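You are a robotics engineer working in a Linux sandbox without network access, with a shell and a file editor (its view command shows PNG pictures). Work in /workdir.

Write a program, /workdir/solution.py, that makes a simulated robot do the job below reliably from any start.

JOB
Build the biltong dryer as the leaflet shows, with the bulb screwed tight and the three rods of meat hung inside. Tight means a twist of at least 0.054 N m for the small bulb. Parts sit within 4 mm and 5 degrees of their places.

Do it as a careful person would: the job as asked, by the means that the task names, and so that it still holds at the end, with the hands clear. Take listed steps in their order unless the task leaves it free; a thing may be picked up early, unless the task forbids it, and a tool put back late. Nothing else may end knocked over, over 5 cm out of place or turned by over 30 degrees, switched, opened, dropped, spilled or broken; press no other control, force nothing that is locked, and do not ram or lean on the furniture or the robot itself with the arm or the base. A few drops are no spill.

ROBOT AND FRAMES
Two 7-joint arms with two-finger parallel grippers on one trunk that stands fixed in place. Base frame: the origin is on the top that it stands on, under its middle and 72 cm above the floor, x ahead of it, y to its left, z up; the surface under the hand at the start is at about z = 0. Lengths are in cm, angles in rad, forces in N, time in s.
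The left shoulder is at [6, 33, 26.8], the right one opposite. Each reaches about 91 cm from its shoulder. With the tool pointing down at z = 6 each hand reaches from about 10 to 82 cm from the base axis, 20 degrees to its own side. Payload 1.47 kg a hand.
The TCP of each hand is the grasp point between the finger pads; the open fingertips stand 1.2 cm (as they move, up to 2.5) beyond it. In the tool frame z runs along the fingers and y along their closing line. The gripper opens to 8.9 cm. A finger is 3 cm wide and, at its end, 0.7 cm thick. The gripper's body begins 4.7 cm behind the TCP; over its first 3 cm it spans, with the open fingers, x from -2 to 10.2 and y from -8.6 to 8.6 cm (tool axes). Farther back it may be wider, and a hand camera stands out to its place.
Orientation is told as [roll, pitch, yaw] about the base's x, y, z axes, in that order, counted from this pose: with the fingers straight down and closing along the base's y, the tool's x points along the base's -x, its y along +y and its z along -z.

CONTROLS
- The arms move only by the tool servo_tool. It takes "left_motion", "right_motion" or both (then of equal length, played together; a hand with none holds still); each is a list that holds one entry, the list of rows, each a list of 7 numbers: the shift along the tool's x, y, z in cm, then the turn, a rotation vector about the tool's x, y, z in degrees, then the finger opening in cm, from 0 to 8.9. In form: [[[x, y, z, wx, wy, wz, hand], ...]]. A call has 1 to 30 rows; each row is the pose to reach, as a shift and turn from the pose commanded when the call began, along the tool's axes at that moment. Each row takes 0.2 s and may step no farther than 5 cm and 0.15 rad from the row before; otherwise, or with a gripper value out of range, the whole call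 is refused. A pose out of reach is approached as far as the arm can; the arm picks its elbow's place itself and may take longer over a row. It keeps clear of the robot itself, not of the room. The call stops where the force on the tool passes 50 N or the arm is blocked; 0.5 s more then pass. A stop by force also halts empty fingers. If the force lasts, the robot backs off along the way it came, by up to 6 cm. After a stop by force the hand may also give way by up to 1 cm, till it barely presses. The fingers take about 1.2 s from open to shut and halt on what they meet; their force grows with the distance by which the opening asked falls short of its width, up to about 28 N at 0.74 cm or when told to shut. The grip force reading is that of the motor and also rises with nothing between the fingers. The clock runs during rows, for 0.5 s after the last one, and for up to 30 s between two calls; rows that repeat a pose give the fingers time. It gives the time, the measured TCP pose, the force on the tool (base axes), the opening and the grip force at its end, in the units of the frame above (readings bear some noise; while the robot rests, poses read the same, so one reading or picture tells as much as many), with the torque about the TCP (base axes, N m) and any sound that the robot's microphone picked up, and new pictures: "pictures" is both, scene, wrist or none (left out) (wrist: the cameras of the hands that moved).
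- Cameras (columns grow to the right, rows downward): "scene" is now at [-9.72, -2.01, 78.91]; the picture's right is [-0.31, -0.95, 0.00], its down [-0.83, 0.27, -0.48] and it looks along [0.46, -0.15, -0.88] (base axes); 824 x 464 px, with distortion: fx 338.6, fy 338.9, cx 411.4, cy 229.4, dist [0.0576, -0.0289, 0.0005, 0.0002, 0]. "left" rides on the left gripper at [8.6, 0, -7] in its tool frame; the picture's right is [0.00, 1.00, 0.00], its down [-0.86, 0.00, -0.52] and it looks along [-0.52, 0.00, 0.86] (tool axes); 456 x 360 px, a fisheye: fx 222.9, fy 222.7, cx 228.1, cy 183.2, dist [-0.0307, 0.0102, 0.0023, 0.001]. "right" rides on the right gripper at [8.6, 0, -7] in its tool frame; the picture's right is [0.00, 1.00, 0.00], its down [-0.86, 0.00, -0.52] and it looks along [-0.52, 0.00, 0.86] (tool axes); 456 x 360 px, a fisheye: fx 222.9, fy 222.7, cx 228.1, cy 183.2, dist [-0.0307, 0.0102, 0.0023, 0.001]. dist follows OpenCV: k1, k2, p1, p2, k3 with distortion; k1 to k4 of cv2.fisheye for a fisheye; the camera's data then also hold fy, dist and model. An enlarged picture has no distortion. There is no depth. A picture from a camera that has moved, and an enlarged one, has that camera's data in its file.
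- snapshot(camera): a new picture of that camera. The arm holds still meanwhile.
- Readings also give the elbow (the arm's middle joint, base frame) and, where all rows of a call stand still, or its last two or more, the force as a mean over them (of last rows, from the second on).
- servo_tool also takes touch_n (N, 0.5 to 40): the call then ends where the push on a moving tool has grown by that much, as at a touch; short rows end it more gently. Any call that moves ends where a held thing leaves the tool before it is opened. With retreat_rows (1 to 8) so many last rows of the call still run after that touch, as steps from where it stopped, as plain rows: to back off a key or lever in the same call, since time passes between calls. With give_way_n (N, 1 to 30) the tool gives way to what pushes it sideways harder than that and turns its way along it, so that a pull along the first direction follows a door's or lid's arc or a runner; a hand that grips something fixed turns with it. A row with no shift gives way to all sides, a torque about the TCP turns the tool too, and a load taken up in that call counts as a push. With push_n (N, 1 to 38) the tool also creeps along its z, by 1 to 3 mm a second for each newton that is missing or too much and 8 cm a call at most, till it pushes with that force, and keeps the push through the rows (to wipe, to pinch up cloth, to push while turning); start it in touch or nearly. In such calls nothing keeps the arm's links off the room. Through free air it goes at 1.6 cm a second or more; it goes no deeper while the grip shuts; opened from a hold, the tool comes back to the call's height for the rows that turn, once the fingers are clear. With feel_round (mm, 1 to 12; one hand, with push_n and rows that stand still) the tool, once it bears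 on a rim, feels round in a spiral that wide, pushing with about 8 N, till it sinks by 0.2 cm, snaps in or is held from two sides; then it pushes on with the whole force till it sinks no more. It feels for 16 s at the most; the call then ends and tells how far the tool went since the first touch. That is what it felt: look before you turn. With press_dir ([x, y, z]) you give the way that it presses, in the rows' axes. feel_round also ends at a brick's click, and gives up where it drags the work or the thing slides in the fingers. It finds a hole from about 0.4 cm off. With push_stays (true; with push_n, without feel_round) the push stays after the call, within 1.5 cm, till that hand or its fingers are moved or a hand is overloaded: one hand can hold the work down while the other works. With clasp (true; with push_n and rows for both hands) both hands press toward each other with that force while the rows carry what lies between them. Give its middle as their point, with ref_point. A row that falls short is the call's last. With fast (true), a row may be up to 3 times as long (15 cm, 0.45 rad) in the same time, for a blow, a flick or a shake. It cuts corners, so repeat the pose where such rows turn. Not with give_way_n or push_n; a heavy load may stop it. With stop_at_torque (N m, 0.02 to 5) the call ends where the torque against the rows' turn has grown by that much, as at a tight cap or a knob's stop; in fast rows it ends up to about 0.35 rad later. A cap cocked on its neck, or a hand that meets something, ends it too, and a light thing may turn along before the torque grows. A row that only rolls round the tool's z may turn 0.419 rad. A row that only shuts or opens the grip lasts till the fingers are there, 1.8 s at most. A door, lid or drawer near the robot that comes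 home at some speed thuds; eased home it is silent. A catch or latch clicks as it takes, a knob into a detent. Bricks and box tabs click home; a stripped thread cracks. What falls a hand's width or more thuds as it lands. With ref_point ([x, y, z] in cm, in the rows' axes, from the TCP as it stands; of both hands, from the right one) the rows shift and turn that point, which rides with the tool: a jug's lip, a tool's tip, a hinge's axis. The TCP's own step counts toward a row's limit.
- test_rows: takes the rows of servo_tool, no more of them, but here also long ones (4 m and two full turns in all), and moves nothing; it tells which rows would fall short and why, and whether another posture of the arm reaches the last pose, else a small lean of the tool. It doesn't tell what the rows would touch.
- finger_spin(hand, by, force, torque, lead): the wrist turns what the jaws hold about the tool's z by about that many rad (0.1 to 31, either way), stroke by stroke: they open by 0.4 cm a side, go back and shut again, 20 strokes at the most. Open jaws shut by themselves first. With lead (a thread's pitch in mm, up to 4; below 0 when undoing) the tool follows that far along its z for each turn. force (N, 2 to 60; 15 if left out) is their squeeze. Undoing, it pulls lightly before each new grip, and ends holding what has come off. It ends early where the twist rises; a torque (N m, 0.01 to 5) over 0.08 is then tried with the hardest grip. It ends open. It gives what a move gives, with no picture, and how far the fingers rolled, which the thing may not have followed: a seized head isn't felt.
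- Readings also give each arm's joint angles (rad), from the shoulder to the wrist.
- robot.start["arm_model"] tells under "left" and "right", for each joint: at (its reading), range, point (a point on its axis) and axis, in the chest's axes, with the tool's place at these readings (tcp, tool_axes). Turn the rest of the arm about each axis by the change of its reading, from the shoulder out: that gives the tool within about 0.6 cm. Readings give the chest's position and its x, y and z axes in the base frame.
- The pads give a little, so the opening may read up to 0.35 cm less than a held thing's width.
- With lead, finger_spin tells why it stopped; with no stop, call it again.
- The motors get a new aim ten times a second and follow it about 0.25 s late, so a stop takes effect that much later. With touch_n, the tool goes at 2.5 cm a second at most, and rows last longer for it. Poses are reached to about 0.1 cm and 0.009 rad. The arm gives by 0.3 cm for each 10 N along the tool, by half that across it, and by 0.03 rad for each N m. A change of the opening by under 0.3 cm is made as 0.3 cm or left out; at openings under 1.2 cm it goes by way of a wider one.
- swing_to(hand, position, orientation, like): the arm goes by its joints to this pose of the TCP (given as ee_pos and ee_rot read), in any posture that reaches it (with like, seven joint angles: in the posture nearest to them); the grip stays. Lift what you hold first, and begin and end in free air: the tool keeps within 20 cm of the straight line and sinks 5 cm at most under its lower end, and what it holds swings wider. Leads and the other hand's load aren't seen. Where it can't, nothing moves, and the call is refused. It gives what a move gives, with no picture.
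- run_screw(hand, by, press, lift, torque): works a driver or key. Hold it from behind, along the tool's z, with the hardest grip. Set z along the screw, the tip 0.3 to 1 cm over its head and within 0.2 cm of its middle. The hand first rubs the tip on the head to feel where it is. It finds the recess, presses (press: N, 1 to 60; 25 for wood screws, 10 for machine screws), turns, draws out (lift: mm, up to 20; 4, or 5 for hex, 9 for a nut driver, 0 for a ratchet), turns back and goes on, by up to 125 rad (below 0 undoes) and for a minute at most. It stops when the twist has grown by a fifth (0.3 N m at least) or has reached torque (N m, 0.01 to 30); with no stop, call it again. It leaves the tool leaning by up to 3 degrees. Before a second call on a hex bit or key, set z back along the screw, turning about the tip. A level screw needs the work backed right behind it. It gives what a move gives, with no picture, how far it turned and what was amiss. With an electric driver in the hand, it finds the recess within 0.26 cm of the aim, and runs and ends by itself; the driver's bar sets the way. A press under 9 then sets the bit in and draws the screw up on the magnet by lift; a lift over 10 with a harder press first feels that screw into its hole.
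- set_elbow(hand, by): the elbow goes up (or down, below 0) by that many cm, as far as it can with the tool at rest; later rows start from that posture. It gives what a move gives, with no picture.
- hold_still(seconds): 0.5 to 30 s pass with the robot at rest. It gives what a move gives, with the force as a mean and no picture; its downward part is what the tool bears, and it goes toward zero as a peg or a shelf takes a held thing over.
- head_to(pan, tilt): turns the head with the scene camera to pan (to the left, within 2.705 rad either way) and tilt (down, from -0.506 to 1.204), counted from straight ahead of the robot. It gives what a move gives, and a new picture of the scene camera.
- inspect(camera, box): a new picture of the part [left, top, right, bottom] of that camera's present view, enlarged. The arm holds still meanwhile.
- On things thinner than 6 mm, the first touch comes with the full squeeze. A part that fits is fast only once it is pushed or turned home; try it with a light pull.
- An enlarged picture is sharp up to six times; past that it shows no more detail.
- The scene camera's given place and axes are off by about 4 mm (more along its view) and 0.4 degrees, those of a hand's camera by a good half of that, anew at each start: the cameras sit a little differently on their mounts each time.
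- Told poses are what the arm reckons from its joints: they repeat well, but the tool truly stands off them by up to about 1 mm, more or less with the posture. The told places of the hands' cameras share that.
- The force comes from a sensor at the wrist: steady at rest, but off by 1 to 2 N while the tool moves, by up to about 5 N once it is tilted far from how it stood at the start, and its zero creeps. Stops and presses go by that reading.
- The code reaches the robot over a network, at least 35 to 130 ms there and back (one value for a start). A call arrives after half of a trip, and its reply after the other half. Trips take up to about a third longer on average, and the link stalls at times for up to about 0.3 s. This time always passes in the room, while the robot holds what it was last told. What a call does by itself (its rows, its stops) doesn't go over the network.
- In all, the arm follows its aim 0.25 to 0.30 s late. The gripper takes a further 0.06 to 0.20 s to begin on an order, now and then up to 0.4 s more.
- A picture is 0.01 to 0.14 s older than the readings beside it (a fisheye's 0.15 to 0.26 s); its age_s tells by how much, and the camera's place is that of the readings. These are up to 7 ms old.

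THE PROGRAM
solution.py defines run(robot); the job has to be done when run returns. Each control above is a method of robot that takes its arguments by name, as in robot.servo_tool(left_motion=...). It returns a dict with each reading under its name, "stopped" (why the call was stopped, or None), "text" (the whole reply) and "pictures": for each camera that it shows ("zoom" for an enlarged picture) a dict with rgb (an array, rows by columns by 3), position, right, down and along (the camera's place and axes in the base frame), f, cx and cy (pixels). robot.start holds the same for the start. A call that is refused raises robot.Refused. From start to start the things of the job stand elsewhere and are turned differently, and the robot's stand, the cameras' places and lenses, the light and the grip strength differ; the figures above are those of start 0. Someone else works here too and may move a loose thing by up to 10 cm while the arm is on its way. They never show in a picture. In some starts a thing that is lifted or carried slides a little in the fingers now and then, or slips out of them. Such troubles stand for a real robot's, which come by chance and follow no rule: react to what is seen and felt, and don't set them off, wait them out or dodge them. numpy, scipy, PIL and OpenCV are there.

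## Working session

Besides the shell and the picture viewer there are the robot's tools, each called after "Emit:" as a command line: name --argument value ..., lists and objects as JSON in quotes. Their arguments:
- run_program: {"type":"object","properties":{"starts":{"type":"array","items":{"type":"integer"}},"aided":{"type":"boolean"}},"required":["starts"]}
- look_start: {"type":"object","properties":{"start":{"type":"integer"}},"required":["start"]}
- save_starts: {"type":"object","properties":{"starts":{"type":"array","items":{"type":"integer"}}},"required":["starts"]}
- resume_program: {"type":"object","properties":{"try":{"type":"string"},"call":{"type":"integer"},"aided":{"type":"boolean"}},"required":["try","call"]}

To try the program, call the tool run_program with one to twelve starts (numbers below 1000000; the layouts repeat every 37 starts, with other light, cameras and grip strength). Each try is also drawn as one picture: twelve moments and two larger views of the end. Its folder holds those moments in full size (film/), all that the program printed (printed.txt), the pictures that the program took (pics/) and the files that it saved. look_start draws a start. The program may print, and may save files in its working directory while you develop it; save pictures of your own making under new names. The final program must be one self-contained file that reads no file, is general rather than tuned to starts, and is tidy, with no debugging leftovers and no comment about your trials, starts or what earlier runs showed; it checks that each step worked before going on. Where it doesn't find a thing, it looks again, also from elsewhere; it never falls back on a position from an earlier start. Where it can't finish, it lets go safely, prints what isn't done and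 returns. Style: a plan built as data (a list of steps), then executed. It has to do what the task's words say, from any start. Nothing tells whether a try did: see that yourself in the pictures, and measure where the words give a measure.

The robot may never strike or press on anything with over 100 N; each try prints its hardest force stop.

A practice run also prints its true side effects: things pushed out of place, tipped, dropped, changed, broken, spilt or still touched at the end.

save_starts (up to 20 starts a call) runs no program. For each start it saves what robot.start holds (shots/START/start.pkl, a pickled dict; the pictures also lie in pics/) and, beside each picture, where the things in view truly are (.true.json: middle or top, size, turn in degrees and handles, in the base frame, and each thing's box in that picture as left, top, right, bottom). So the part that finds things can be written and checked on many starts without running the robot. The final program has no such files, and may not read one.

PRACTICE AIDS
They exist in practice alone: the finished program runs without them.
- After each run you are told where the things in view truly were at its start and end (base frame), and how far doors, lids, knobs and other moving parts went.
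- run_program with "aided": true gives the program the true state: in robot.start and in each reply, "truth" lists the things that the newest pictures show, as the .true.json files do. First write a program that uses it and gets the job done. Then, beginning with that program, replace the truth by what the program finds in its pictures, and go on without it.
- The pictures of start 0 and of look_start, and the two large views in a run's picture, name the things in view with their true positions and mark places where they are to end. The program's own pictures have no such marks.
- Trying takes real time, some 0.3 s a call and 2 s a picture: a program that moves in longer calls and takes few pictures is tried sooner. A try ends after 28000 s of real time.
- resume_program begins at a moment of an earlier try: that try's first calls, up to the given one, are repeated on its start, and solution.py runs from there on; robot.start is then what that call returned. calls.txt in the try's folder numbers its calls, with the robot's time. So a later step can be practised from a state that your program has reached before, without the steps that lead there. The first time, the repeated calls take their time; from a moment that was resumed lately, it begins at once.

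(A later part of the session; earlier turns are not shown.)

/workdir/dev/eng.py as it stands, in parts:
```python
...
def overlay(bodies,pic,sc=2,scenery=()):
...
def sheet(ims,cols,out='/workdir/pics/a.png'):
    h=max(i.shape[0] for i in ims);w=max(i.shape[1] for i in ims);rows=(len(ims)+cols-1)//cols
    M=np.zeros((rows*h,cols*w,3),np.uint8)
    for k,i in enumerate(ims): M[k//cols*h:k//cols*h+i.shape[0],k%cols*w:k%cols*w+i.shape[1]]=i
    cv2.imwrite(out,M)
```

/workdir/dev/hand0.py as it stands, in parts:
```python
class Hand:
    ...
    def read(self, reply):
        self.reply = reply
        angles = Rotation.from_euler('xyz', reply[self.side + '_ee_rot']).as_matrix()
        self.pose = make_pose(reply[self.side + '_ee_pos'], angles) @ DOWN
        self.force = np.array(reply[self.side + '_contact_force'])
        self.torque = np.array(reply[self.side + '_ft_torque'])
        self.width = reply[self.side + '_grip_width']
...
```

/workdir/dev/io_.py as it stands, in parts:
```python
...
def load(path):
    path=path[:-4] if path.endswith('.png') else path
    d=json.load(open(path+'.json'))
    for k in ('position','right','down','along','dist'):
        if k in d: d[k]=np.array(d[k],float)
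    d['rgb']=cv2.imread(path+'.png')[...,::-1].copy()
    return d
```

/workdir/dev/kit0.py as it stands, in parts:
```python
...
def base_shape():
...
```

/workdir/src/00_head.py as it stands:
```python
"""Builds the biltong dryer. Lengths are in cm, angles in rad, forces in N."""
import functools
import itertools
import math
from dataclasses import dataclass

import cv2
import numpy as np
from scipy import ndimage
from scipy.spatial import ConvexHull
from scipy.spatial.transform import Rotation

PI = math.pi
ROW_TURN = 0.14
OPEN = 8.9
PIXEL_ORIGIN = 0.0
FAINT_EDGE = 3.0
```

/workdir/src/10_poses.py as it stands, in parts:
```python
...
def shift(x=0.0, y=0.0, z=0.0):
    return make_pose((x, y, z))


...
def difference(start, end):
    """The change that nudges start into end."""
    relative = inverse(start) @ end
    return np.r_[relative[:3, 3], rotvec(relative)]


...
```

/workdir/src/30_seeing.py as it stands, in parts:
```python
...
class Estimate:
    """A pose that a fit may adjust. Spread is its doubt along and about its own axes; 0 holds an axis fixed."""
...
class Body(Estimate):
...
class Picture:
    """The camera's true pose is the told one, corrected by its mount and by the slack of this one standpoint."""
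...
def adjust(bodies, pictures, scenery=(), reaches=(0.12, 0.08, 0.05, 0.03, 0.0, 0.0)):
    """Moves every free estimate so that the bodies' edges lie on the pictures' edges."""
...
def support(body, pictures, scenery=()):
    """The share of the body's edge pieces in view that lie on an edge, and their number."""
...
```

```bash
cd /workdir && cat src/30_seeing.py dev/kit0.py dev/eng.py dev/io_.py dev/basic.py dev/hand0.py dev/x.sh dev/mont.py
```

```text
# ---------------------------------------------------------------- fitting shapes to pictures

class Estimate:
    """A pose that a fit may adjust. Spread is its doubt along and about its own axes; 0 holds an axis fixed."""

    def __init__(self, pose, spread=(0,) * 6):
        self.pose = self.prior = pose
        self.spread = np.array(spread, float)


class Body(Estimate):
    def __init__(self, shape, pose, spread=(0,) * 6):
        super().__init__(pose, spread)
        self.shape = shape

    def placed(self):
        return [(self.pose, solid) for solid in self.shape.solids]


class Picture:
    """The camera's true pose is the told one, corrected by its mount and by the slack of this one standpoint."""

    def __init__(self, data, mount, slack=None, screens=()):
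        self.data, self.mount, self.screens = data, mount, list(screens)
        self.slack = slack or Estimate(np.eye(4))
        axes = Rotation.from_matrix(np.array([data['right'], data['down'], data['along']]).T).as_matrix()
        self.told = make_pose(data['position'], axes)
        self.rgb = np.asarray(data['rgb'], np.float32)
        self.smoothed = {}

    @property
    def pose(self):
        return self.told @ self.mount.pose @ self.slack.pose

    def pixels(self, local):
        """Pixels of points in the camera's axes."""
        data, depth = self.data, np.maximum(local[..., 2], 1e-3)
        x, y = local[..., 0] / depth, local[..., 1] / depth
        if data.get('model') == 'fisheye':
            radius = np.maximum(np.hypot(x, y), 1e-9)
            angle = np.arctan(radius)
            scale = angle * np.polyval(np.r_[data['dist'][::-1], 1], angle ** 2) / radius
            x, y = x * scale, y * scale
        elif data.get('model') == 'radial':
            k1, k2, p1, p2, k3 = data['dist']
            square = np.minimum(x * x + y * y, 2.5)
            scale = np.polyval([k3, k2, k1, 1], square)
            x, y = (x * scale + 2 * p1 * x * y + p2 * (square + 2 * x * x),
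                    y * scale + 2 * p2 * x * y + p1 * (square + 2 * y * y))
        return np.stack([data['f'] * x + data['cx'], data.get('fy', data['f']) * y + data['cy']], axis=-1) - PIXEL_ORIGIN

    def project(self, points):
        return self.pixels(apply(inverse(self.pose), points))

    def within(self, pixels, margin=3):
        rows, columns = self.rgb.shape[:2]
        inside = ((pixels > margin) & (pixels < (columns - margin, rows - margin))).all(axis=-1)
        if self.data.get('model') == 'fisheye':
            inside &= np.linalg.norm(pixels - (self.data['cx'], self.data['cy']), axis=-1) < 0.49 * columns
        return inside

    def shows(self, points, solids=()):
        eye = self.pose[:3, 3]
        seen = self.within(self.project(points))
        for pose, solid in itertools.chain(self.screens, solids):
            back, index = inverse(pose), np.flatnonzero(seen)
            local, local_eye = apply(back, points[index]), apply(back, eye)
            near = np.linalg.norm(np.cross(unit(local - local_eye), solid.middle - local_eye), axis=1) < solid.radius
            seen[index[near]] = ~solid.hides(local[near], local_eye)
        return seen

    def sample(self, pixels, blur=0.6):
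        blur = round(blur * 2) / 2
        if blur not in self.smoothed:
            self.smoothed[blur] = cv2.GaussianBlur(self.rgb, (0, 0), blur)
        grid = pixels.reshape(len(pixels), -1, 2).astype(np.float32)
        values = cv2.remap(self.smoothed[blur], grid, None, cv2.INTER_LINEAR, borderMode=cv2.BORDER_REPLICATE)
        return values.reshape(*pixels.shape[:-1], 3)


class Trace:
    """The edge pieces of one body in one picture, and how they move across themselves with the poses."""

    def __init__(self, body, picture, solids):
        self.body, self.picture = body, picture
        to_camera = inverse(picture.pose) @ body.pose
        middles, halves = body.shape.edges(inverse(to_camera)[:3, 3])
        span = picture.project(apply(body.pose, middles + halves)) - picture.project(apply(body.pose, middles - halves))
        keep = picture.shows(apply(body.pose, middles), solids) & (np.linalg.norm(span, axis=1) > 1.2)
        self.points, self.span = middles[keep], span[keep]
        local = apply(to_camera, self.points)
        self.pixels = picture.pixels(local)
        self.normal = unit(self.span[:, ::-1] * (1, -1))
        slope = np.stack([((picture.pixels(local + step) - self.pixels) * self.normal).sum(axis=1)
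                          for step in np.eye(3) * 1e-3], axis=1) / 1e-3
        own = slope @ to_camera[:3, :3]
        self.by_body = np.hstack([own, np.cross(self.points, own)])
        self.by_camera = -np.hstack([slope, np.cross(local, slope)])
        self.scale = np.linalg.norm(slope, axis=1)
        self.noise = np.hypot(0.35, 0.025 * self.scale)

    def profiles(self, reach, step):
        """Offsets across the pieces (px) and the picture's edge strength there, from 0 to 1."""
        count = math.ceil(reach / step) + 2
        offsets = np.arange(-count, count + 1) * step
        along = np.linspace(-0.4, 0.4, 7)[None, None, :, None] * self.span[:, None, None, :]
        across = offsets[None, :, None, None] * self.normal[:, None, None, :]
        colour = self.picture.sample(self.pixels[:, None, None, :] + across + along, max(0.6, 0.7 * step)).mean(axis=2)
        change = np.linalg.norm(colour[:, 2:] - colour[:, :-2], axis=2) / (2 * step) * max(1.0, step)
        change *= 160 / (colour[:, 1:-1].mean(axis=2) + 60)
        return offsets[1:-1], change ** 2 / (change ** 2 + FAINT_EDGE ** 2) * (0.75 + 0.25 * change / (change + 25))

    def match(self, reach):
        """For each piece the offset (px) of the likeliest edge within about reach cm, and its strength."""
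        width = np.maximum(reach * self.scale, 2 * self.noise)
        step = max(0.5, float(np.median(width)) / 8)
        offsets, strength = self.profiles(2 * float(np.percentile(width, 80)), step)
        before, at, after = strength[:, :-2], strength[:, 1:-1], strength[:, 2:]
        peak = (at >= before) & (at > after)
        place = offsets[1:-1] + step * 0.5 * (before - after) / np.minimum(before - 2 * at + after, -1e-9)
        best = np.argmax(peak * at * np.exp(-0.5 * (np.where(peak, place, 0) / width[:, None]) ** 2), axis=1)
        rows = np.arange(len(best))
        return np.where(peak, place, 0)[rows, best], (peak * at)[rows, best], width


def traces(bodies, pictures, scenery=()):
    solids = [entry for body in (*bodies, *scenery) for entry in body.placed()]
    found = [Trace(body, picture, solids) for body in bodies for picture in pictures]
    return [trace for trace in found if len(trace.points)]


def adjust(bodies, pictures, scenery=(), reaches=(0.12, 0.08, 0.05, 0.03, 0.0, 0.0)):
    """Moves every free estimate so that the bodies' edges lie on the pictures' edges."""
    free = {id(e): e for e in (*bodies, *(p.mount for p in pictures), *(p.slack for p in pictures)) if e.spread.any()}
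    column = {key: 6 * k for k, key in enumerate(free)}
    stiffness = np.concatenate([1 / np.maximum(e.spread, 1e-6) ** 2 for e in free.values()])
    for reach in reaches:
        slopes, offsets, strengths, widths, noises = [], [], [], [], []
        for trace in traces(bodies, pictures, scenery):
            slope = np.zeros((len(trace.points), len(stiffness)))
            for estimate, part in ((trace.body, trace.by_body), (trace.picture.mount, trace.by_camera),
                                   (trace.picture.slack, trace.by_camera)):
                if id(estimate) in column:
                    slope[:, column[id(estimate)]:column[id(estimate)] + 6] = part
            for store, value in zip((slopes, offsets, strengths, widths, noises), (slope, *trace.match(reach), trace.noise)):
                store.append(value)
        if not slopes:
            return
        slope = np.vstack(slopes)
        offset, strength, width, noise = map(np.concatenate, (offsets, strengths, widths, noises))
        pull = np.concatenate([difference(e.pose, e.prior) for e in free.values()])
        change = np.zeros(len(stiffness))
        for tight in (1.0, 0.7, 0.5, 0.5):
            miss = (offset - slope @ change) / np.maximum(width * tight, noise)
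            weight = strength / (1 + miss ** 2 / 2) ** 2 / (2 * noise) ** 2
            change = np.linalg.solve(slope.T @ (slope * weight[:, None]) + np.diag(stiffness),
                                     slope.T @ (weight * offset) + stiffness * pull)
        for key, estimate in free.items():
            estimate.pose = nudged(estimate.pose, change[column[key]:column[key] + 6])


def support(body, pictures, scenery=()):
    """The share of the body's edge pieces in view that lie on an edge, and their number."""
    hits = []
    for trace in traces([body], pictures, scenery):
        offset, strength, _ = trace.match(0.0)
        hits += list((np.abs(offset) < 1.6 * trace.noise) & (strength > 0.35))
    return (float(np.mean(hits)) if hits else 0.0), len(hits)


def likely_changes(found, slopes, spans, count):
    """The changes within the spans that put most pieces on edges, best first."""
    steps = 8 if np.count_nonzero(spans) > 2 else 16
    axes = [np.linspace(-span, span, 2 * steps + 1) if span else [0.0] for span in spans]
    grid = np.stack(np.meshgrid(*axes, indexing='ij'), axis=-1)
    score = np.zeros(grid.shape[:-1])
    for trace, slope in zip(found, slopes):
        travel = np.abs(slope) @ spans
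        step = max(0.7, float(np.median(travel)) / steps / 3)
        offsets, strength = trace.profiles(min(float(travel.max()), 60 * step), step)
        strength = ndimage.uniform_filter1d(ndimage.maximum_filter1d(strength, 3, axis=1), 3, axis=1)
        index = np.clip(np.rint((grid.astype(np.float32) @ slope.T.astype(np.float32) - offsets[0]) / step), 0, len(offsets) - 1)
        score += strength[np.arange(len(slope)), index.astype(int)].sum(axis=-1)
    peaks = np.flatnonzero(score == ndimage.maximum_filter(score, 3))
    return grid.reshape(-1, 6)[peaks[np.argsort(-score.ravel()[peaks])[:count]]]


def locate(body, pictures, spans, scenery=(), tries=3):
    """Searches round the body's pose, up to the spans along its own axes, and fits it. Returns its support."""
    spans, start = np.array(spans, float), body.pose
    found = traces([body], pictures, scenery)
    changes = [np.zeros(6)]
    if found and spans.any():
        changes += list(likely_changes(found, [trace.by_body for trace in found], spans, tries))
    results = []
    for change in changes:
        body.pose = nudged(start, change)
        adjust([body], pictures, scenery)
        share, pieces = support(body, pictures, scenery)
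        results.append((share * pieces / (pieces + 12), body.pose))
    share, body.pose = max(results, key=lambda result: result[0])
    return share

D=dict(bx=7.6,by=13.4,bh=2.0,py=6.75,phx=4.55,phy=2.85,pc=0.2,pcz=0.2,sy=11.55,shx=6.55,shy=0.65,sc=0.2,scz=0.2,pf=0.8,
 fr=2.25,fz=2.5,fr2=2.1,fz2=2.7,nr=1.35,nz=4.4,hr=0.88,hr2=0.75,hz2=4.25,
 gy=5.5,gw=0.195,gd=0.53,ny=3.1,nw=0.43,nc=0.3,ncz=0.45,nd=1.4,bw=6.5,bt=0.6,bz=14.8,
 sl=10.8,sw=0.4,sh=1.4,pl=11.35,pz=13.4,
 u1=0.85,v1=1.35,u2=1.3,v2=2.1,v3=3.9,u4=0.6,v4=4.9,u0=0.68,
 fa=2.8,fs=2.15,fl=1.3,fh=2.8,ft=2.6,fg=2.45,fg2=0.55,
 gr=2.55,gh=6.3,gt=2.3,gb=1.1,gu=5.6,
 dx=4.5,dy=2.8,dc=0.7,dw=0.2,dh=2.6,
 lx=7.4,ly=13.0,lh=1.8,cr=2.75,ci=2.35,ci2=2.2,cz2=3.05,cz=3.2)
def base_shape():
    d=type('d',(),D); s=Shape(1.0)
    s.box(d.bx,d.by,0,d.bh)
    s.solids=[block(d.bx,d.by,0,d.bh-.25)]
    for side in (-1,1):
        for y,hx,hy,c,cz in ((d.py,d.phx,d.phy,d.pc,d.pcz),(d.sy,d.shx,d.shy,d.sc,d.scz)):
            s.loop(rectangle(hx+c,hy+c,d.bh,y=side*y))
            s.loop(rectangle(hx,hy,d.bh-cz,y=side*y),(-1,1))
    s.lathe((d.fr,d.bh),(d.fr,d.fz),(d.fr2,d.fz2)); s.ring(d.fr,d.bh); s.ring(d.fr,d.fz,(-1,1));s.ring(d.fr2,d.fz2)
    s.lathe((d.nr,d.fz2),(d.nr,d.nz)); s.ring(d.nr,d.nz); s.ring(d.hr,d.nz)
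    return s
def board_shape():
    d=type('d',(),D); s=Shape(0.7)
    ys=[-d.bw]+[n*d.ny+k*(d.nw+d.nc) for n in(-1,0,1) for k in(-1,1)]+[d.bw]
    for y0,y1 in zip(ys[::2],ys[1::2]):
        if abs(y0)==d.bw or abs(y1)==d.bw:
            g=d.gy*np.sign(y0)
            s.loop([(d.bt,y0,d.bz),(d.bt,y1,d.bz),(-d.bt,y1,d.bz),(-d.bt,g+d.gw,d.bz),(d.gd-d.bt,g+d.gw,d.bz),(d.gd-d.bt,g-d.gw,d.bz),(-d.bt,g-d.gw,d.bz),(-d.bt,y0,d.bz)])
        else: s.loop(rectangle(d.bt,(y1-y0)/2,d.bz,y=(y0+y1)/2))
        s.solids.append(block(d.bt,(y1-y0)/2,d.bz-d.nd,d.bz,y=(y0+y1)/2) if not(abs(y0)==d.bw or abs(y1)==d.bw) else block(.3,(y1-y0)/2,d.bz-d.nd,d.bz,x=.3,y=(y0+y1)/2))
    for x in(-d.bt,d.bt):
        s.line((x,-d.bw,0),(x,d.bw,0))
        for y in(-d.bw,d.bw): s.line((x,y,0),(x,y,d.bz))
        for n in(-1,0,1):
            y=n*d.ny
            pts=[(x,y-d.nw-d.nc,d.bz),(x,y-d.nw,d.bz-d.ncz),(x,y-d.nw,d.bz-d.nd),(x,y+d.nw,d.bz-d.nd),(x,y+d.nw,d.bz-d.ncz),(x,y+d.nw+d.nc,d.bz)]
            for a,b in zip(pts,pts[1:]): s.line(a,b,(x,0,0))
    for g in(-d.gy-d.gw,-d.gy+d.gw,d.gy-d.gw,d.gy+d.gw): s.line((-d.bt,g,0),(-d.bt,g,d.bz),(-1,0,0))
    s.solids.append(block(d.bt,d.bw,0,d.bz-d.nd))
    return s
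def pane_shape():
    d=type('d',(),D); s=Shape(1.0)
    s.box(d.sw,d.sl,d.pz-d.sh,d.pz)
    return s
def bulb_shape():
    d=type('d',(),D); s=Shape(0.4)
    s.lathe((.25,0),(d.u0,.3),(d.u0,d.v1)); s.lathe((d.u1,d.v1),(d.u2,d.v2),(d.u2,d.v3),(d.u4,d.v4))
    for r,z,f in((d.u1,d.v1,None),(d.u2,d.v2,None),(d.u2,d.v3,None),(d.u4,d.v4,None)): s.ring(r,z,f)
    return s
def fan_shape():
    d=type('d',(),D); s=Shape(0.7)
    s.lathe((d.fs,.15),(d.fs,d.fl)); s.lathe((d.fa,d.fl),(d.fa,d.fh),(d.ft,3.0))
    s.ring(d.fa,d.fl);s.ring(d.fa,d.fh);s.ring(d.fg,3.0);s.ring(d.fg2,3.0)
    return s
def guard_shape():
    d=type('d',(),D); s=Shape(0.7)
    s.lathe((d.gr,0),(d.gr,d.gh),(d.gt,6.6))
    for r,z in((d.gr,0),(d.gr,d.gb),(d.gr,d.gu),(d.gr,d.gh),(d.gt,6.6)): s.ring(r,z)
    return s
def dish_shape():
    d=type('d',(),D); s=Shape(0.8)
    a,b=rectangle(d.dx,d.dy,0,corner=d.dc),rectangle(d.dx,d.dy,d.dh,corner=d.dc)
    s.loop(a);s.loop(b);s.loop(rectangle(d.dx-d.dw,d.dy-d.dw,d.dh,corner=d.dc-d.dw)); s.solids.append(Solid(a+b))
    return s
def lid_shape():
    d=type('d',(),D); s=Shape(1.0)
    s.box(d.lx,d.ly,0,d.lh); s.lathe((d.cr,d.lh),(d.cr,d.cz))
    s.ring(d.cr,d.lh);s.ring(d.cr,d.cz);s.ring(d.ci,d.cz)
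    return s
import sys,glob,json
sys.path.insert(0,'/workdir/dev')
from io_ import load
for f in ['src/00_head.py','src/10_poses.py','src/20_shapes.py','src/30_seeing.py']: exec(open('/workdir/'+f).read())
def overlay(bodies,pic,sc=2,scenery=()):
    im=cv2.resize(pic.rgb.astype(np.uint8)[...,::-1],None,fx=sc,fy=sc,interpolation=cv2.INTER_CUBIC)
    for t in traces(bodies,[pic],scenery):
        o,s,_=t.match(0.)
        for p,sp,oo,ss,n in zip(t.pixels,t.span,o,s,t.noise):
            col=(0,255,0) if abs(oo)<1.6*n and ss>.35 else (0,0,255)
            a,b=[tuple(int(v) for v in (((p+k*sp)+.5)*sc-.5)*16) for k in(-.25,.25)]
            cv2.line(im,a,b,col,1,cv2.LINE_AA,4)
    return im
def sheet(ims,cols,out='/workdir/pics/a.png'):
    h=max(i.shape[0] for i in ims);w=max(i.shape[1] for i in ims);rows=(len(ims)+cols-1)//cols
    M=np.zeros((rows*h,cols*w,3),np.uint8)
    for k,i in enumerate(ims): M[k//cols*h:k//cols*h+i.shape[0],k%cols*w:k%cols*w+i.shape[1]]=i
    cv2.imwrite(out,M)
import json,cv2,numpy as np,sys
sys.path.insert(0,'/workdir/dev')
def load(path):
    path=path[:-4] if path.endswith('.png') else path
    d=json.load(open(path+'.json'))
    for k in ('position','right','down','along','dist'):
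        if k in d: d[k]=np.array(d[k],float)
    d['rgb']=cv2.imread(path+'.png')[...,::-1].copy()
    return d
import numpy as np, cv2, pickle
from scipy.spatial.transform import Rotation as Rot
R0=np.diag([-1.,1.,-1.])
def rpy2R(r): return Rot.from_euler('xyz',r).as_matrix()@R0
def R2rpy(R): return Rot.from_matrix(R@R0.T).as_euler('xyz')
class Arm:
    def __init__(s,robot,side):
        s.r=robot;s.side=side
        s.last=robot.start
        s.p=np.array(robot.start[side+'_ee_pos'],float); s.R=rpy2R(robot.start[side+'_ee_rot']); s.g=8.9
    def sync(s,rep):
        s.last=rep
        s.p=np.array(rep[s.side+'_ee_pos'],float); s.R=rpy2R(rep[s.side+'_ee_rot'])
    def go(s,p,rpy=None,g=None,step=4.0,**kw):
        p=np.array(p,float); R=s.R if rpy is None else rpy2R(rpy)
        if g is not None: s.g=g
        for _ in range(4):
            d=s.R.T@(p-s.p); w=Rot.from_matrix(s.R.T@R).as_rotvec()
            n=max(1,int(np.ceil(max(np.linalg.norm(d)/step,np.linalg.norm(w)/0.14))))
            rows=[[*map(float,d*k/n),*map(float,np.degrees(w)*k/n),s.g] for k in range(1,min(n,30)+1)]
            rep=s.r.servo_tool(**{s.side+'_motion':[rows]},**kw)
            s.sync(rep)
            if n<=30: break
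        return rep
def project(pic,P):
    P=np.atleast_2d(np.array(P,float))
    Rm=np.array([pic['right'],pic['down'],pic['along']]); c=(P-pic['position'])@Rm.T
    x=c[:,0]/c[:,2];y=c[:,1]/c[:,2]
    if pic.get('model')=='fisheye':
        r=np.hypot(c[:,0],c[:,1])+1e-12;th=np.arctan2(r,c[:,2]);k=pic['dist']
        d=th*(1+k[0]*th**2+k[1]*th**4+k[2]*th**6+k[3]*th**8);x=c[:,0]/r*d;y=c[:,1]/r*d
    elif pic.get('model')=='radial':
        k1,k2,p1,p2,k3=pic['dist'];r2=x*x+y*y;q=1+k1*r2+k2*r2**2+k3*r2**3
        x,y=x*q+2*p1*x*y+p2*(r2+2*x*x),y*q+p1*(r2+2*y*y)+2*p2*x*y
    return np.c_[pic['f']*x+pic['cx'],pic.get('fy',pic['f'])*y+pic['cy']]
def camof(robot,arm):
    c=dict(robot.start['pictures'][arm.side])
    c['position']=arm.p+arm.R@[8.6,0,-7];c['right']=arm.R@[0,1,0];c['down']=arm.R@[-.855,0,-.518];c['along']=arm.R@[-.518,0,.855]
    return c
def zoom(robot,arm,P,z):
    u,v=project(camof(robot,arm),P)[0];w=228/z;h=180/z
    u=min(max(u,w),456-w);v=min(max(v,h),360-h)
    return robot.inspect(camera=arm.side,box=[int(u-w),int(v-h),int(u+w),int(v+h)])
def view(robot,arm,P,dist,yaw,pitch=0,z=(2,)):
    R=rpy2R([0,pitch,yaw]); cam=np.array(P)-dist*(R@[-.35,0,.937]); p=cam-R@[8.6,0,-7]
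    arm.go([arm.p[0],arm.p[1],max(arm.p[2],p[2])])
    arm.go([p[0],p[1],max(arm.p[2],p[2])],[0,pitch,yaw]); r=arm.go(p,[0,pitch,yaw])
    print(P,yaw,np.round(p,1),arm.p,r['stopped'])
    return [zoom(robot,arm,P,k) for k in z]
class Hand:
    def __init__(self, robot, side):
        self.robot, self.side = robot, side
        self.shoulder = np.array([6.0, 33.0 if side == 'left' else -33.0])
        self.opening = OPEN
        self.read(robot.start)
        self.aim = self.pose
    def read(self, reply):
        self.reply = reply
        angles = Rotation.from_euler('xyz', reply[self.side + '_ee_rot']).as_matrix()
        self.pose = make_pose(reply[self.side + '_ee_pos'], angles) @ DOWN
        self.force = np.array(reply[self.side + '_contact_force'])
        self.torque = np.array(reply[self.side + '_ft_torque'])
        self.width = reply[self.side + '_grip_width']
    def rows(self, poses):
        rows = []
        for pose in poses:
            change = difference(self.aim, pose)
            rows.append([*map(float, change[:3]), *map(float, np.degrees(change[3:])), float(self.opening)])
        return rows
    def follow(self, poses, **options):
        while poses:
            batch, poses = poses[:21], poses[21:]
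            reply = self.robot.servo_tool(**{self.side + '_motion': [self.rows(batch)]}, **options)
            self.read(reply)
            error = difference(batch[-1], self.pose)
            off = np.linalg.norm(error[:3]) > 0.15 or np.linalg.norm(error[3:]) > 0.01
            self.aim = self.pose if reply['stopped'] or off else nudged(batch[-1], 0.3 * error)
            if reply['stopped']:
                break
        return self.reply
    def line(self, pose, step=3.0, **options):
        return self.follow(straight(self.aim, pose, step), **options)
    def by(self, x=0, y=0, z=0, step=2.0, **options):
        return self.line(shift(x, y, z) @ self.aim, step, **options)
    def polar(self, pose):
        x, y = pose[:2, 3] - self.shoulder
        az = math.atan2(y, x)
        yaw = heading(pose @ inverse(DOWN))
        lean = rotvec(turn(z=-yaw) @ pose @ inverse(DOWN))
        return np.array([az, math.hypot(x, y), pose[2, 3], (yaw - az) % (2 * PI), lean[0], lean[1]])
    def arc(self, goal, step=4.0):
        a, b = self.polar(self.aim), self.polar(goal)
        j7 = self.reply[self.side + '_joint angles'][6]
        now = j7 + PI if self.side == 'left' else PI - j7
        a[3] = now + wrap(a[3] - now)
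        d = b - a
        n = max(1, math.ceil(max(math.hypot(d[0] * max(a[1], b[1]), d[1], d[2]) / step, math.hypot(d[0] + d[3], d[4], d[5]) / 0.13)))
        out = []
        for k in range(1, n + 1):
            az, r, z, phi, lx, ly = a + d * k / n
            out.append(shift(*(self.shoulder + r * np.array([math.cos(az), math.sin(az)])), z) @ turn(z=az + phi) @ turn(lx, ly) @ DOWN)
        return self.follow(out)
    def go(self, goal, z=None):
        z = max(z or 0, self.aim[2, 3], goal[2, 3])
        if z > self.aim[2, 3] + .2: self.by(z=z - self.aim[2, 3])
        self.arc(shift(z=z - goal[2, 3]) @ goal)
        self.line(goal); return self.line(goal)
    def grip(self, opening):
        self.opening = opening
        return self.follow([self.aim])
    def say(self, tag=''):
        r = self.reply; s = self.side
        print(tag, r['time_s'], r[s + '_ee_pos'], r[s + '_ee_rot'], 'F', r[s + '_contact_force'], 'T', r[s + '_ft_torque'], 'w', self.width, r[s + '_finger_force'], (r['stopped'] or '')[:45],
              {k: v for k, v in r.items() if k not in ('stopped','text','pictures','truth','time_s') and not k.startswith(('stopped','left_','right_','chest','head','left j','right j'))} or '')
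    def zoom(self, P, z):
        c = dict(self.robot.start['pictures'][self.side]); R = self.pose[:3, :3]
        c['position'] = apply(self.pose, [8.6, 0, -7]); c['right'] = R @ [0, 1, 0]; c['down'] = R @ [-.855, 0, -.518]; c['along'] = R @ [-.518, 0, .855]
        u, v = project(c, P)[0]; w = 228 / z / 1.05; h = min(w, 180)
        u = min(max(u, w), 456 - w); v = min(max(v, h), 360 - h)
        return self.robot.inspect(camera=self.side, box=[int(u - w), int(v - h), int(u + w), int(v + h)])
    def observe(self, P, dist, az, elev):
        """camera looks at P from azimuth az (direction from P to camera), elevation elev"""
        lean = (PI / 2 - elev) - math.radians(22)
        T = tool_pose((0, 0, 0), az + PI, -lean)
        cam = np.array(P) + dist * np.array([math.cos(az) * math.cos(elev), math.sin(az) * math.cos(elev), math.sin(elev)])
        T[:3, 3] = cam - T[:3, :3] @ [8.6, 0, -7]
        return self.go(T)
def scene_zoom(robot, P, z):
    u, v = project(robot.start['pictures']['scene'], P)[0]; w = 412 / z; h = 230 / z
    u = min(max(u, w), 824 - w); v = min(max(v, h), 464 - h)
    return robot.inspect(camera='scene', box=[int(u - w), int(v - h), int(u + w), int(v + h)])
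def things(rep, name):
    return sorted([t for t in rep['truth'] if t['name'] == name], key=lambda t: t['centre'])
#!/bin/bash
# exploration build: x.sh < body
cd /workdir; cat src/00_head.py src/10_poses.py > solution.py; sed -n '/^def project/,/^def camof/p' dev/basic.py | head -n -1 >> solution.py; cat dev/hand0.py - >> solution.py; python3 -m py_compile solution.py
import sys,cv2,numpy as np
# mont.py out cols scale files...
out,cols,sc=sys.argv[1],int(sys.argv[2]),float(sys.argv[3])
ims=[cv2.imread(f) for f in sys.argv[4:]]
ims=[cv2.resize(i,None,fx=sc,fy=sc,interpolation=cv2.INTER_AREA if sc<1 else cv2.INTER_CUBIC) for i in ims]
h=max(i.shape[0] for i in ims);w=max(i.shape[1] for i in ims)
rows=(len(ims)+cols-1)//cols
M=np.zeros((rows*h,cols*w,3),np.uint8)
for k,i in enumerate(ims):
    cv2.putText(i,sys.argv[4+k].split('/')[-1][:-4],(3,14),0,0.45,(0,255,255),1)
    M[k//cols*h:k//cols*h+i.shape[0],k%cols*w:k%cols*w+i.shape[1]]=i
cv2.imwrite(out,M)
```

View /workdir/start0/pics/000_scene.png

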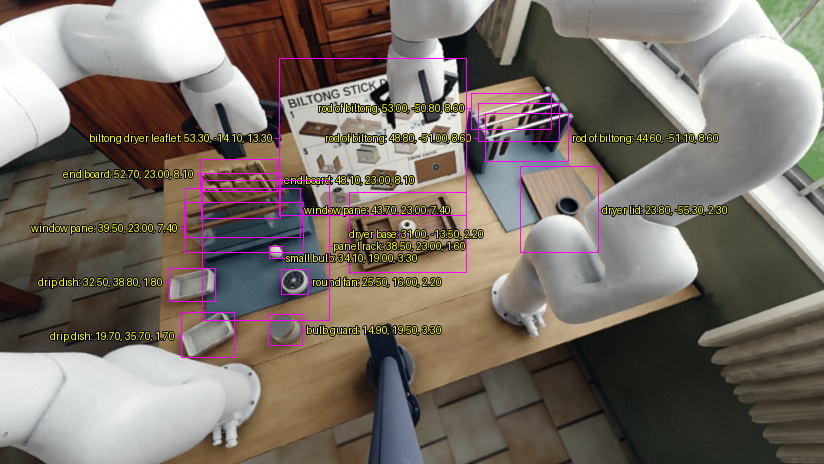

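```bash
cd /workdir && ls runs/012_start30/pics | grep png | tr '\n' ' ' && cat runs/012_start30/pics/017_zoom.json && echo && cat shots/30/pics/000_scene.true.json | head -c 3000; ls shots/30 shots/30/pics; cat dev/probe_data.py
```

```text
000_left.png 000_right.png 000_scene.png 013_zoom.png 017_zoom.png 018_zoom.png 020_zoom.png 026_zoom.png 027_zoom.png 028_zoom.png 033_zoom.png 034_zoom.png 035_zoom.png 040_zoom.png 041_zoom.png 042_zoom.png 050_zoom.png 051_zoom.png 052_zoom.png 061_zoom.png 069_zoom.png 075_zoom.png 081_zoom.png 089_zoom.png 097_zoom.png 104_zoom.png 112_zoom.png 119_zoom.png 126_zoom.png 133_zoom.png 140_zoom.png 145_zoom.png 146_zoom.png 152_zoom.png 153_zoom.png 158_zoom.png 164_zoom.png {"position": [21.62, -3.5, 26.49], "right": [-0.0028, 1.0, -0.0013], "down": [0.8626, 0.0031, 0.506], "along": [0.506, 0.0004, -0.8626], "f": 204.8, "cx": 228.1, "cy": 303.7, "age_s": 0.215}
{"time_s": 0.0, "things": [{"name": "dryer base", "centre": [31.0, -3.5, 2.2], "size": [26.8, 15.5, 4.4], "yaw": -90.0, "tilt": 0, "foot_top_z": [0.0, 4.4], "box": [344, 228, 448, 295]}, {"name": "bulb guard", "centre": [32.4, 24.0, 4.0], "size": [5.1, 5.1, 6.6], "yaw": -94.0, "tilt": 0, "foot_top_z": [0.7, 7.3], "box": [276, 254, 304, 281]}, {"name": "drip dish", "centre": [29.8, 49.9, 1.8], "size": [5.6, 9.0, 2.6], "yaw": 84.0, "tilt": 12, "foot_top_z": [0.0, 3.7], "box": [168, 277, 204, 316]}, {"name": "end board", "centre": [47.9, 33.9, 8.1], "size": [1.2, 13.0, 14.8], "yaw": 176.0, "tilt": 0, "foot_top_z": [0.7, 15.5], "box": [210, 195, 282, 229]}, {"name": "window pane", "centre": [39.3, 34.5, 7.4], "size": [22.7, 0.8, 13.4], "yaw": -94.0, "tilt": 0, "foot_top_z": [0.7, 14.1], "box": [185, 226, 295, 258]}, {"name": "drip dish", "centre": [27.2, 37.3, 2.0], "size": [5.6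, 9.0, 2.6], "yaw": -94.0, "tilt": 0, "foot_top_z": [0.7, 3.3], "box": [220, 278, 253, 316]}, {"name": "end board", "centre": [52.4, 33.6, 8.1], "size": [1.2, 13.0, 14.8], "yaw": 176.0, "tilt": 0, "foot_top_z": [0.7, 15.5], "box": [214, 181, 283, 213]}, {"name": "window pane", "centre": [43.5, 34.2, 7.4], "size": [22.7, 0.8, 13.4], "yaw": -94.0, "tilt": 0, "foot_top_z": [0.7, 14.1], "box": [189, 212, 297, 243]}, {"name": "rod of biltong", "centre": [48.1, -41.9, 8.6], "size": [24.0, 0.9, 10.0], "yaw": -91.0, "tilt": 0, "foot_top_z": [3.6, 13.6], "box": [476, 161, 558, 193]}, {"name": "rod of biltong", "centre": [52.3, -42.0, 8.6], "size": [24.0, 0.9, 10.0], "yaw": -91.0, "tilt": 0, "foot_top_z": [3.6, 13.6], "box": [472, 150, 553, 183]}, {"name": "rod of biltong", "centre": [56.5, -42.1, 8.6], "size": [24.0, 0.9, 10.0], "yaw": -91.0, "tilt": 0, "foot_top_z": [3.6, 13.6], "box": [469, 141, 547, 170]}, {"name": "dryer lid", "centre": [29.3, -47.3, 2.3], "size": [26.0, 14.8, 3.2], "yaw": -151.0, "tilt": 0, "foot_top_z": [0.7, 3.9], "box": [496, 199, 606, 275]}, {"name": "round fan", "centre": [24.8, 28.5, 2.2], "size": [5.6, 5.6, 3.0], "yaw": -94.0, "tilt": 0, "foot_top_z": [0.7, 3.7], "box": [259, 288, 285, 311]}, {"name": "small bulb", "centre": [33.6, 30.9, 3.3], "size": [2.6, 2.6, 4.9], "yaw": -94.0, "tilt": 0, "foot_top_z": [0.8, 5.7], "box": [257, 262, 270, 274]}, {"name": "biltong dryer leaflet", "centre": [53.9, -3.4, 13.3], "size": [42.0, 19.3, 26.5], "yaw": -89.0, "tilt": 0, "foot_top_z": [0.0, 26.5], "box": [290, 115, 456, 234]}, {"name": "panel rack", "centre": [38.3, 34.6, 1.6], "size": [27.6, 32.6, 3.1], "yaw": -94.0, "tilt": 0, "foot_top_z": [0.0, 3.1], "box": [186, 205, 311, 325]}]}shots/30:
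pics
start.pkl

shots/30/pics:
000_left.json
000_left.png
000_left.true.json
000_right.json
000_right.png
000_right.true.json
000_scene.json
000_scene.png
000_scene.true.json
import json,numpy as np
out=[]
for s in range(37):
    for t in json.load(open(f'/workdir/shots/{s}/pics/000_scene.true.json'))['things']:
        if t['name'] in('bulb guard','round fan','drip dish'):
            c=t['centre'];r=np.hypot(c[0]-6,c[1]-33)
            if r<19: out.append((round(float(r),1),s,t['name'].split()[1],c[0],c[1],t['yaw']))
print(sorted(out))
```

```bash
cd /workdir && python3 dev/mont.py pics/a.png 4 0.9 runs/012_start30/pics/0{17,18,20,26,27,28,33,34,35,40,41,42}_zoom.png
```

```text
(no output)
```

View /workdir/pics/a.png

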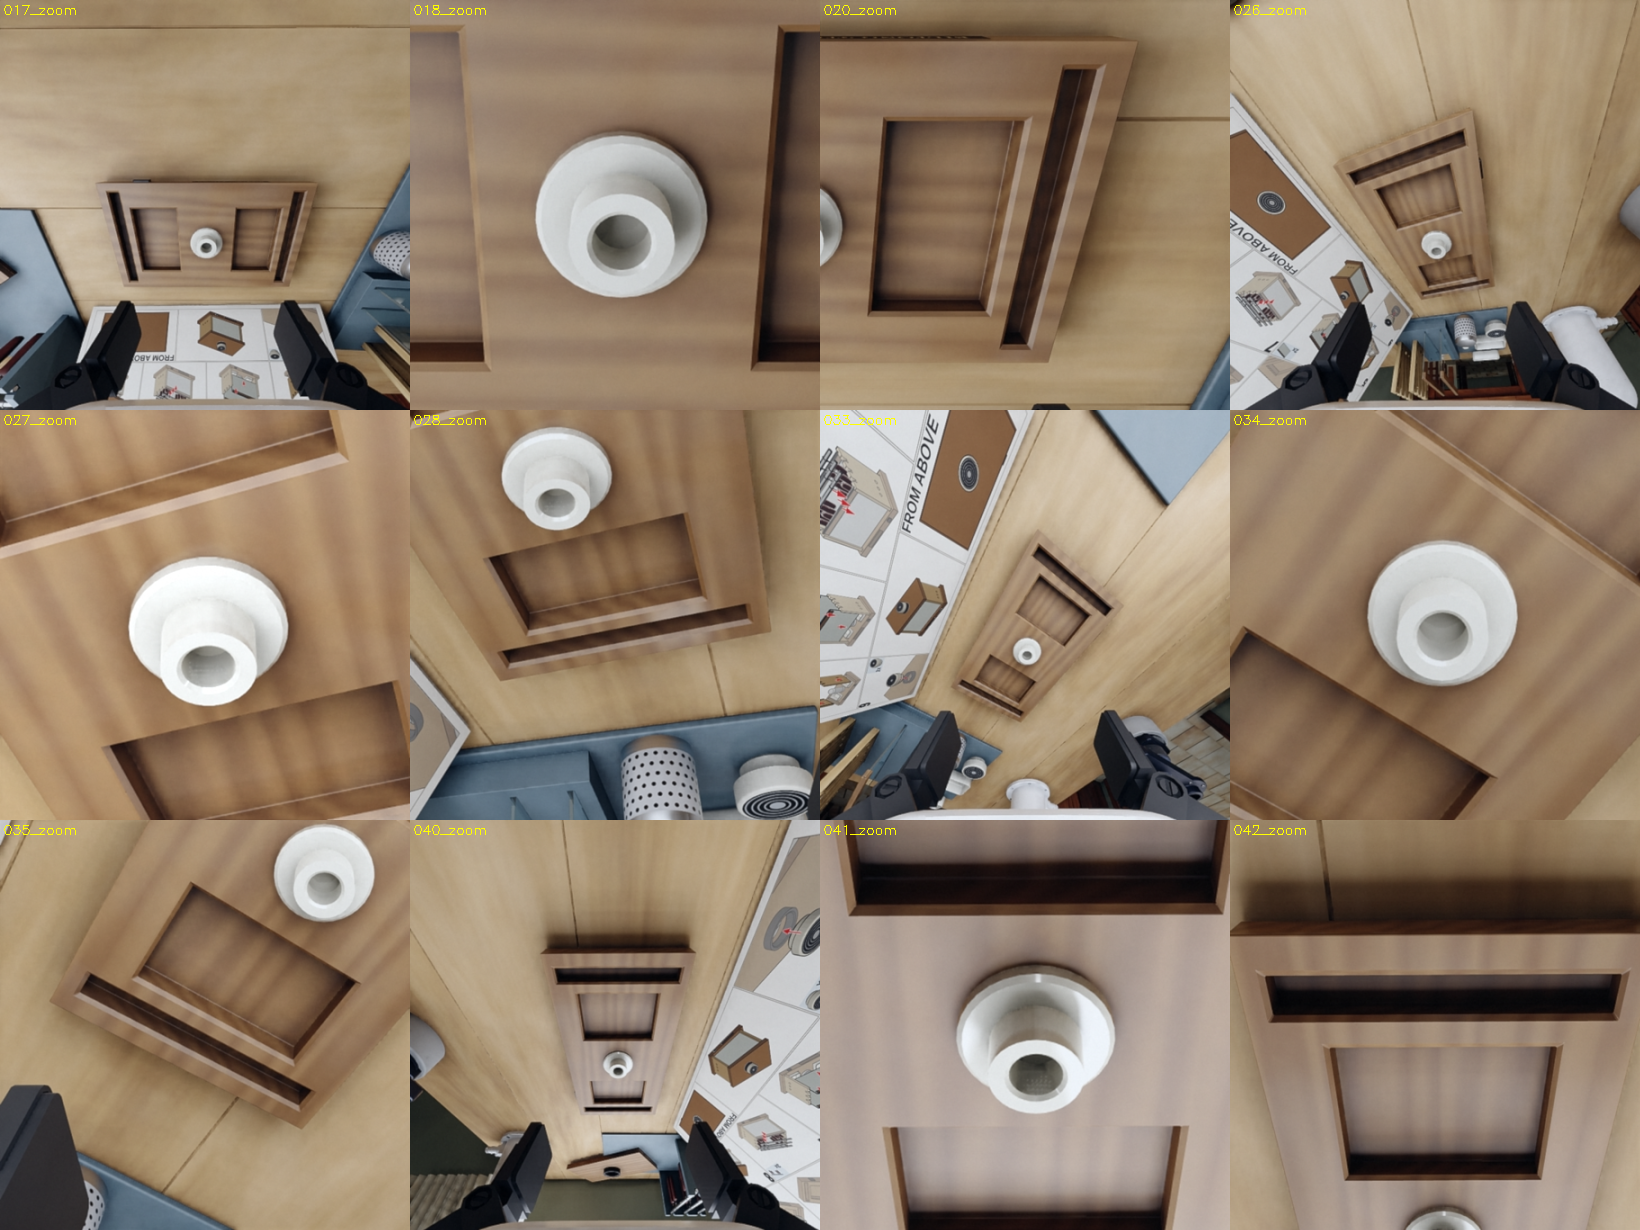

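```bash
cd /workdir && cat > dev/t1.py <<'E'
exec(open('/workdir/dev/eng.py').read()); exec(open('/workdir/dev/kit0.py').read())
import time
R='/workdir/runs/012_start30/pics/'
groups=[(17,18,20),(26,27,28),(33,34,35),(40,41,42),(50,51,52)]
mount=Estimate(np.eye(4),[.25,.25,.3,.005,.005,.005])
pics=[]
for g in groups:
    sl=Estimate(np.eye(4),[.04,.04,.04,.001,.001,.001])
    pics+=[Picture(load(R+'%03d_zoom'%n),mount,sl) for n in g]
base=Body(base_shape(),shift(31.15,-3.5,0),[1,1,.1,.002,.002,.05])
t=time.time()
adjust([base],pics,reaches=(.4,.3,.2,.12,.08,.05,.03,0,0))
print(time.time()-t)
np.set_printoptions(precision=4,suppress=True)
print(difference(np.eye(4),base.pose),difference(np.eye(4),mount.pose))
for p in pics[::3]: print(difference(np.eye(4),p.slack.pose))
print(support(base,pics))
sheet([overlay([base],p,1.2) for p in pics[:9]],3)
E
python3 dev/t1.py
```

```text
0.9409983158111572
[31.0928 -3.5844  0.1388 -0.0017  0.0005  0.0009] [-0.0977  0.0693 -0.269  -0.0052 -0.0029  0.001 ]
[-0.0099  0.0159  0.0353 -0.0003 -0.0002 -0.    ]
[ 0.0283 -0.0631 -0.0219  0.0009  0.0004  0.0003]
[-0.0372  0.0486  0.0042 -0.001  -0.0008 -0.0003]
[ 0.0272  0.0328 -0.0199 -0.0004  0.0005  0.0003]
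[-0.011  -0.0322 -0.0028  0.0006  0.0001 -0.0003]
(0.6483647648603486, 4189)
```

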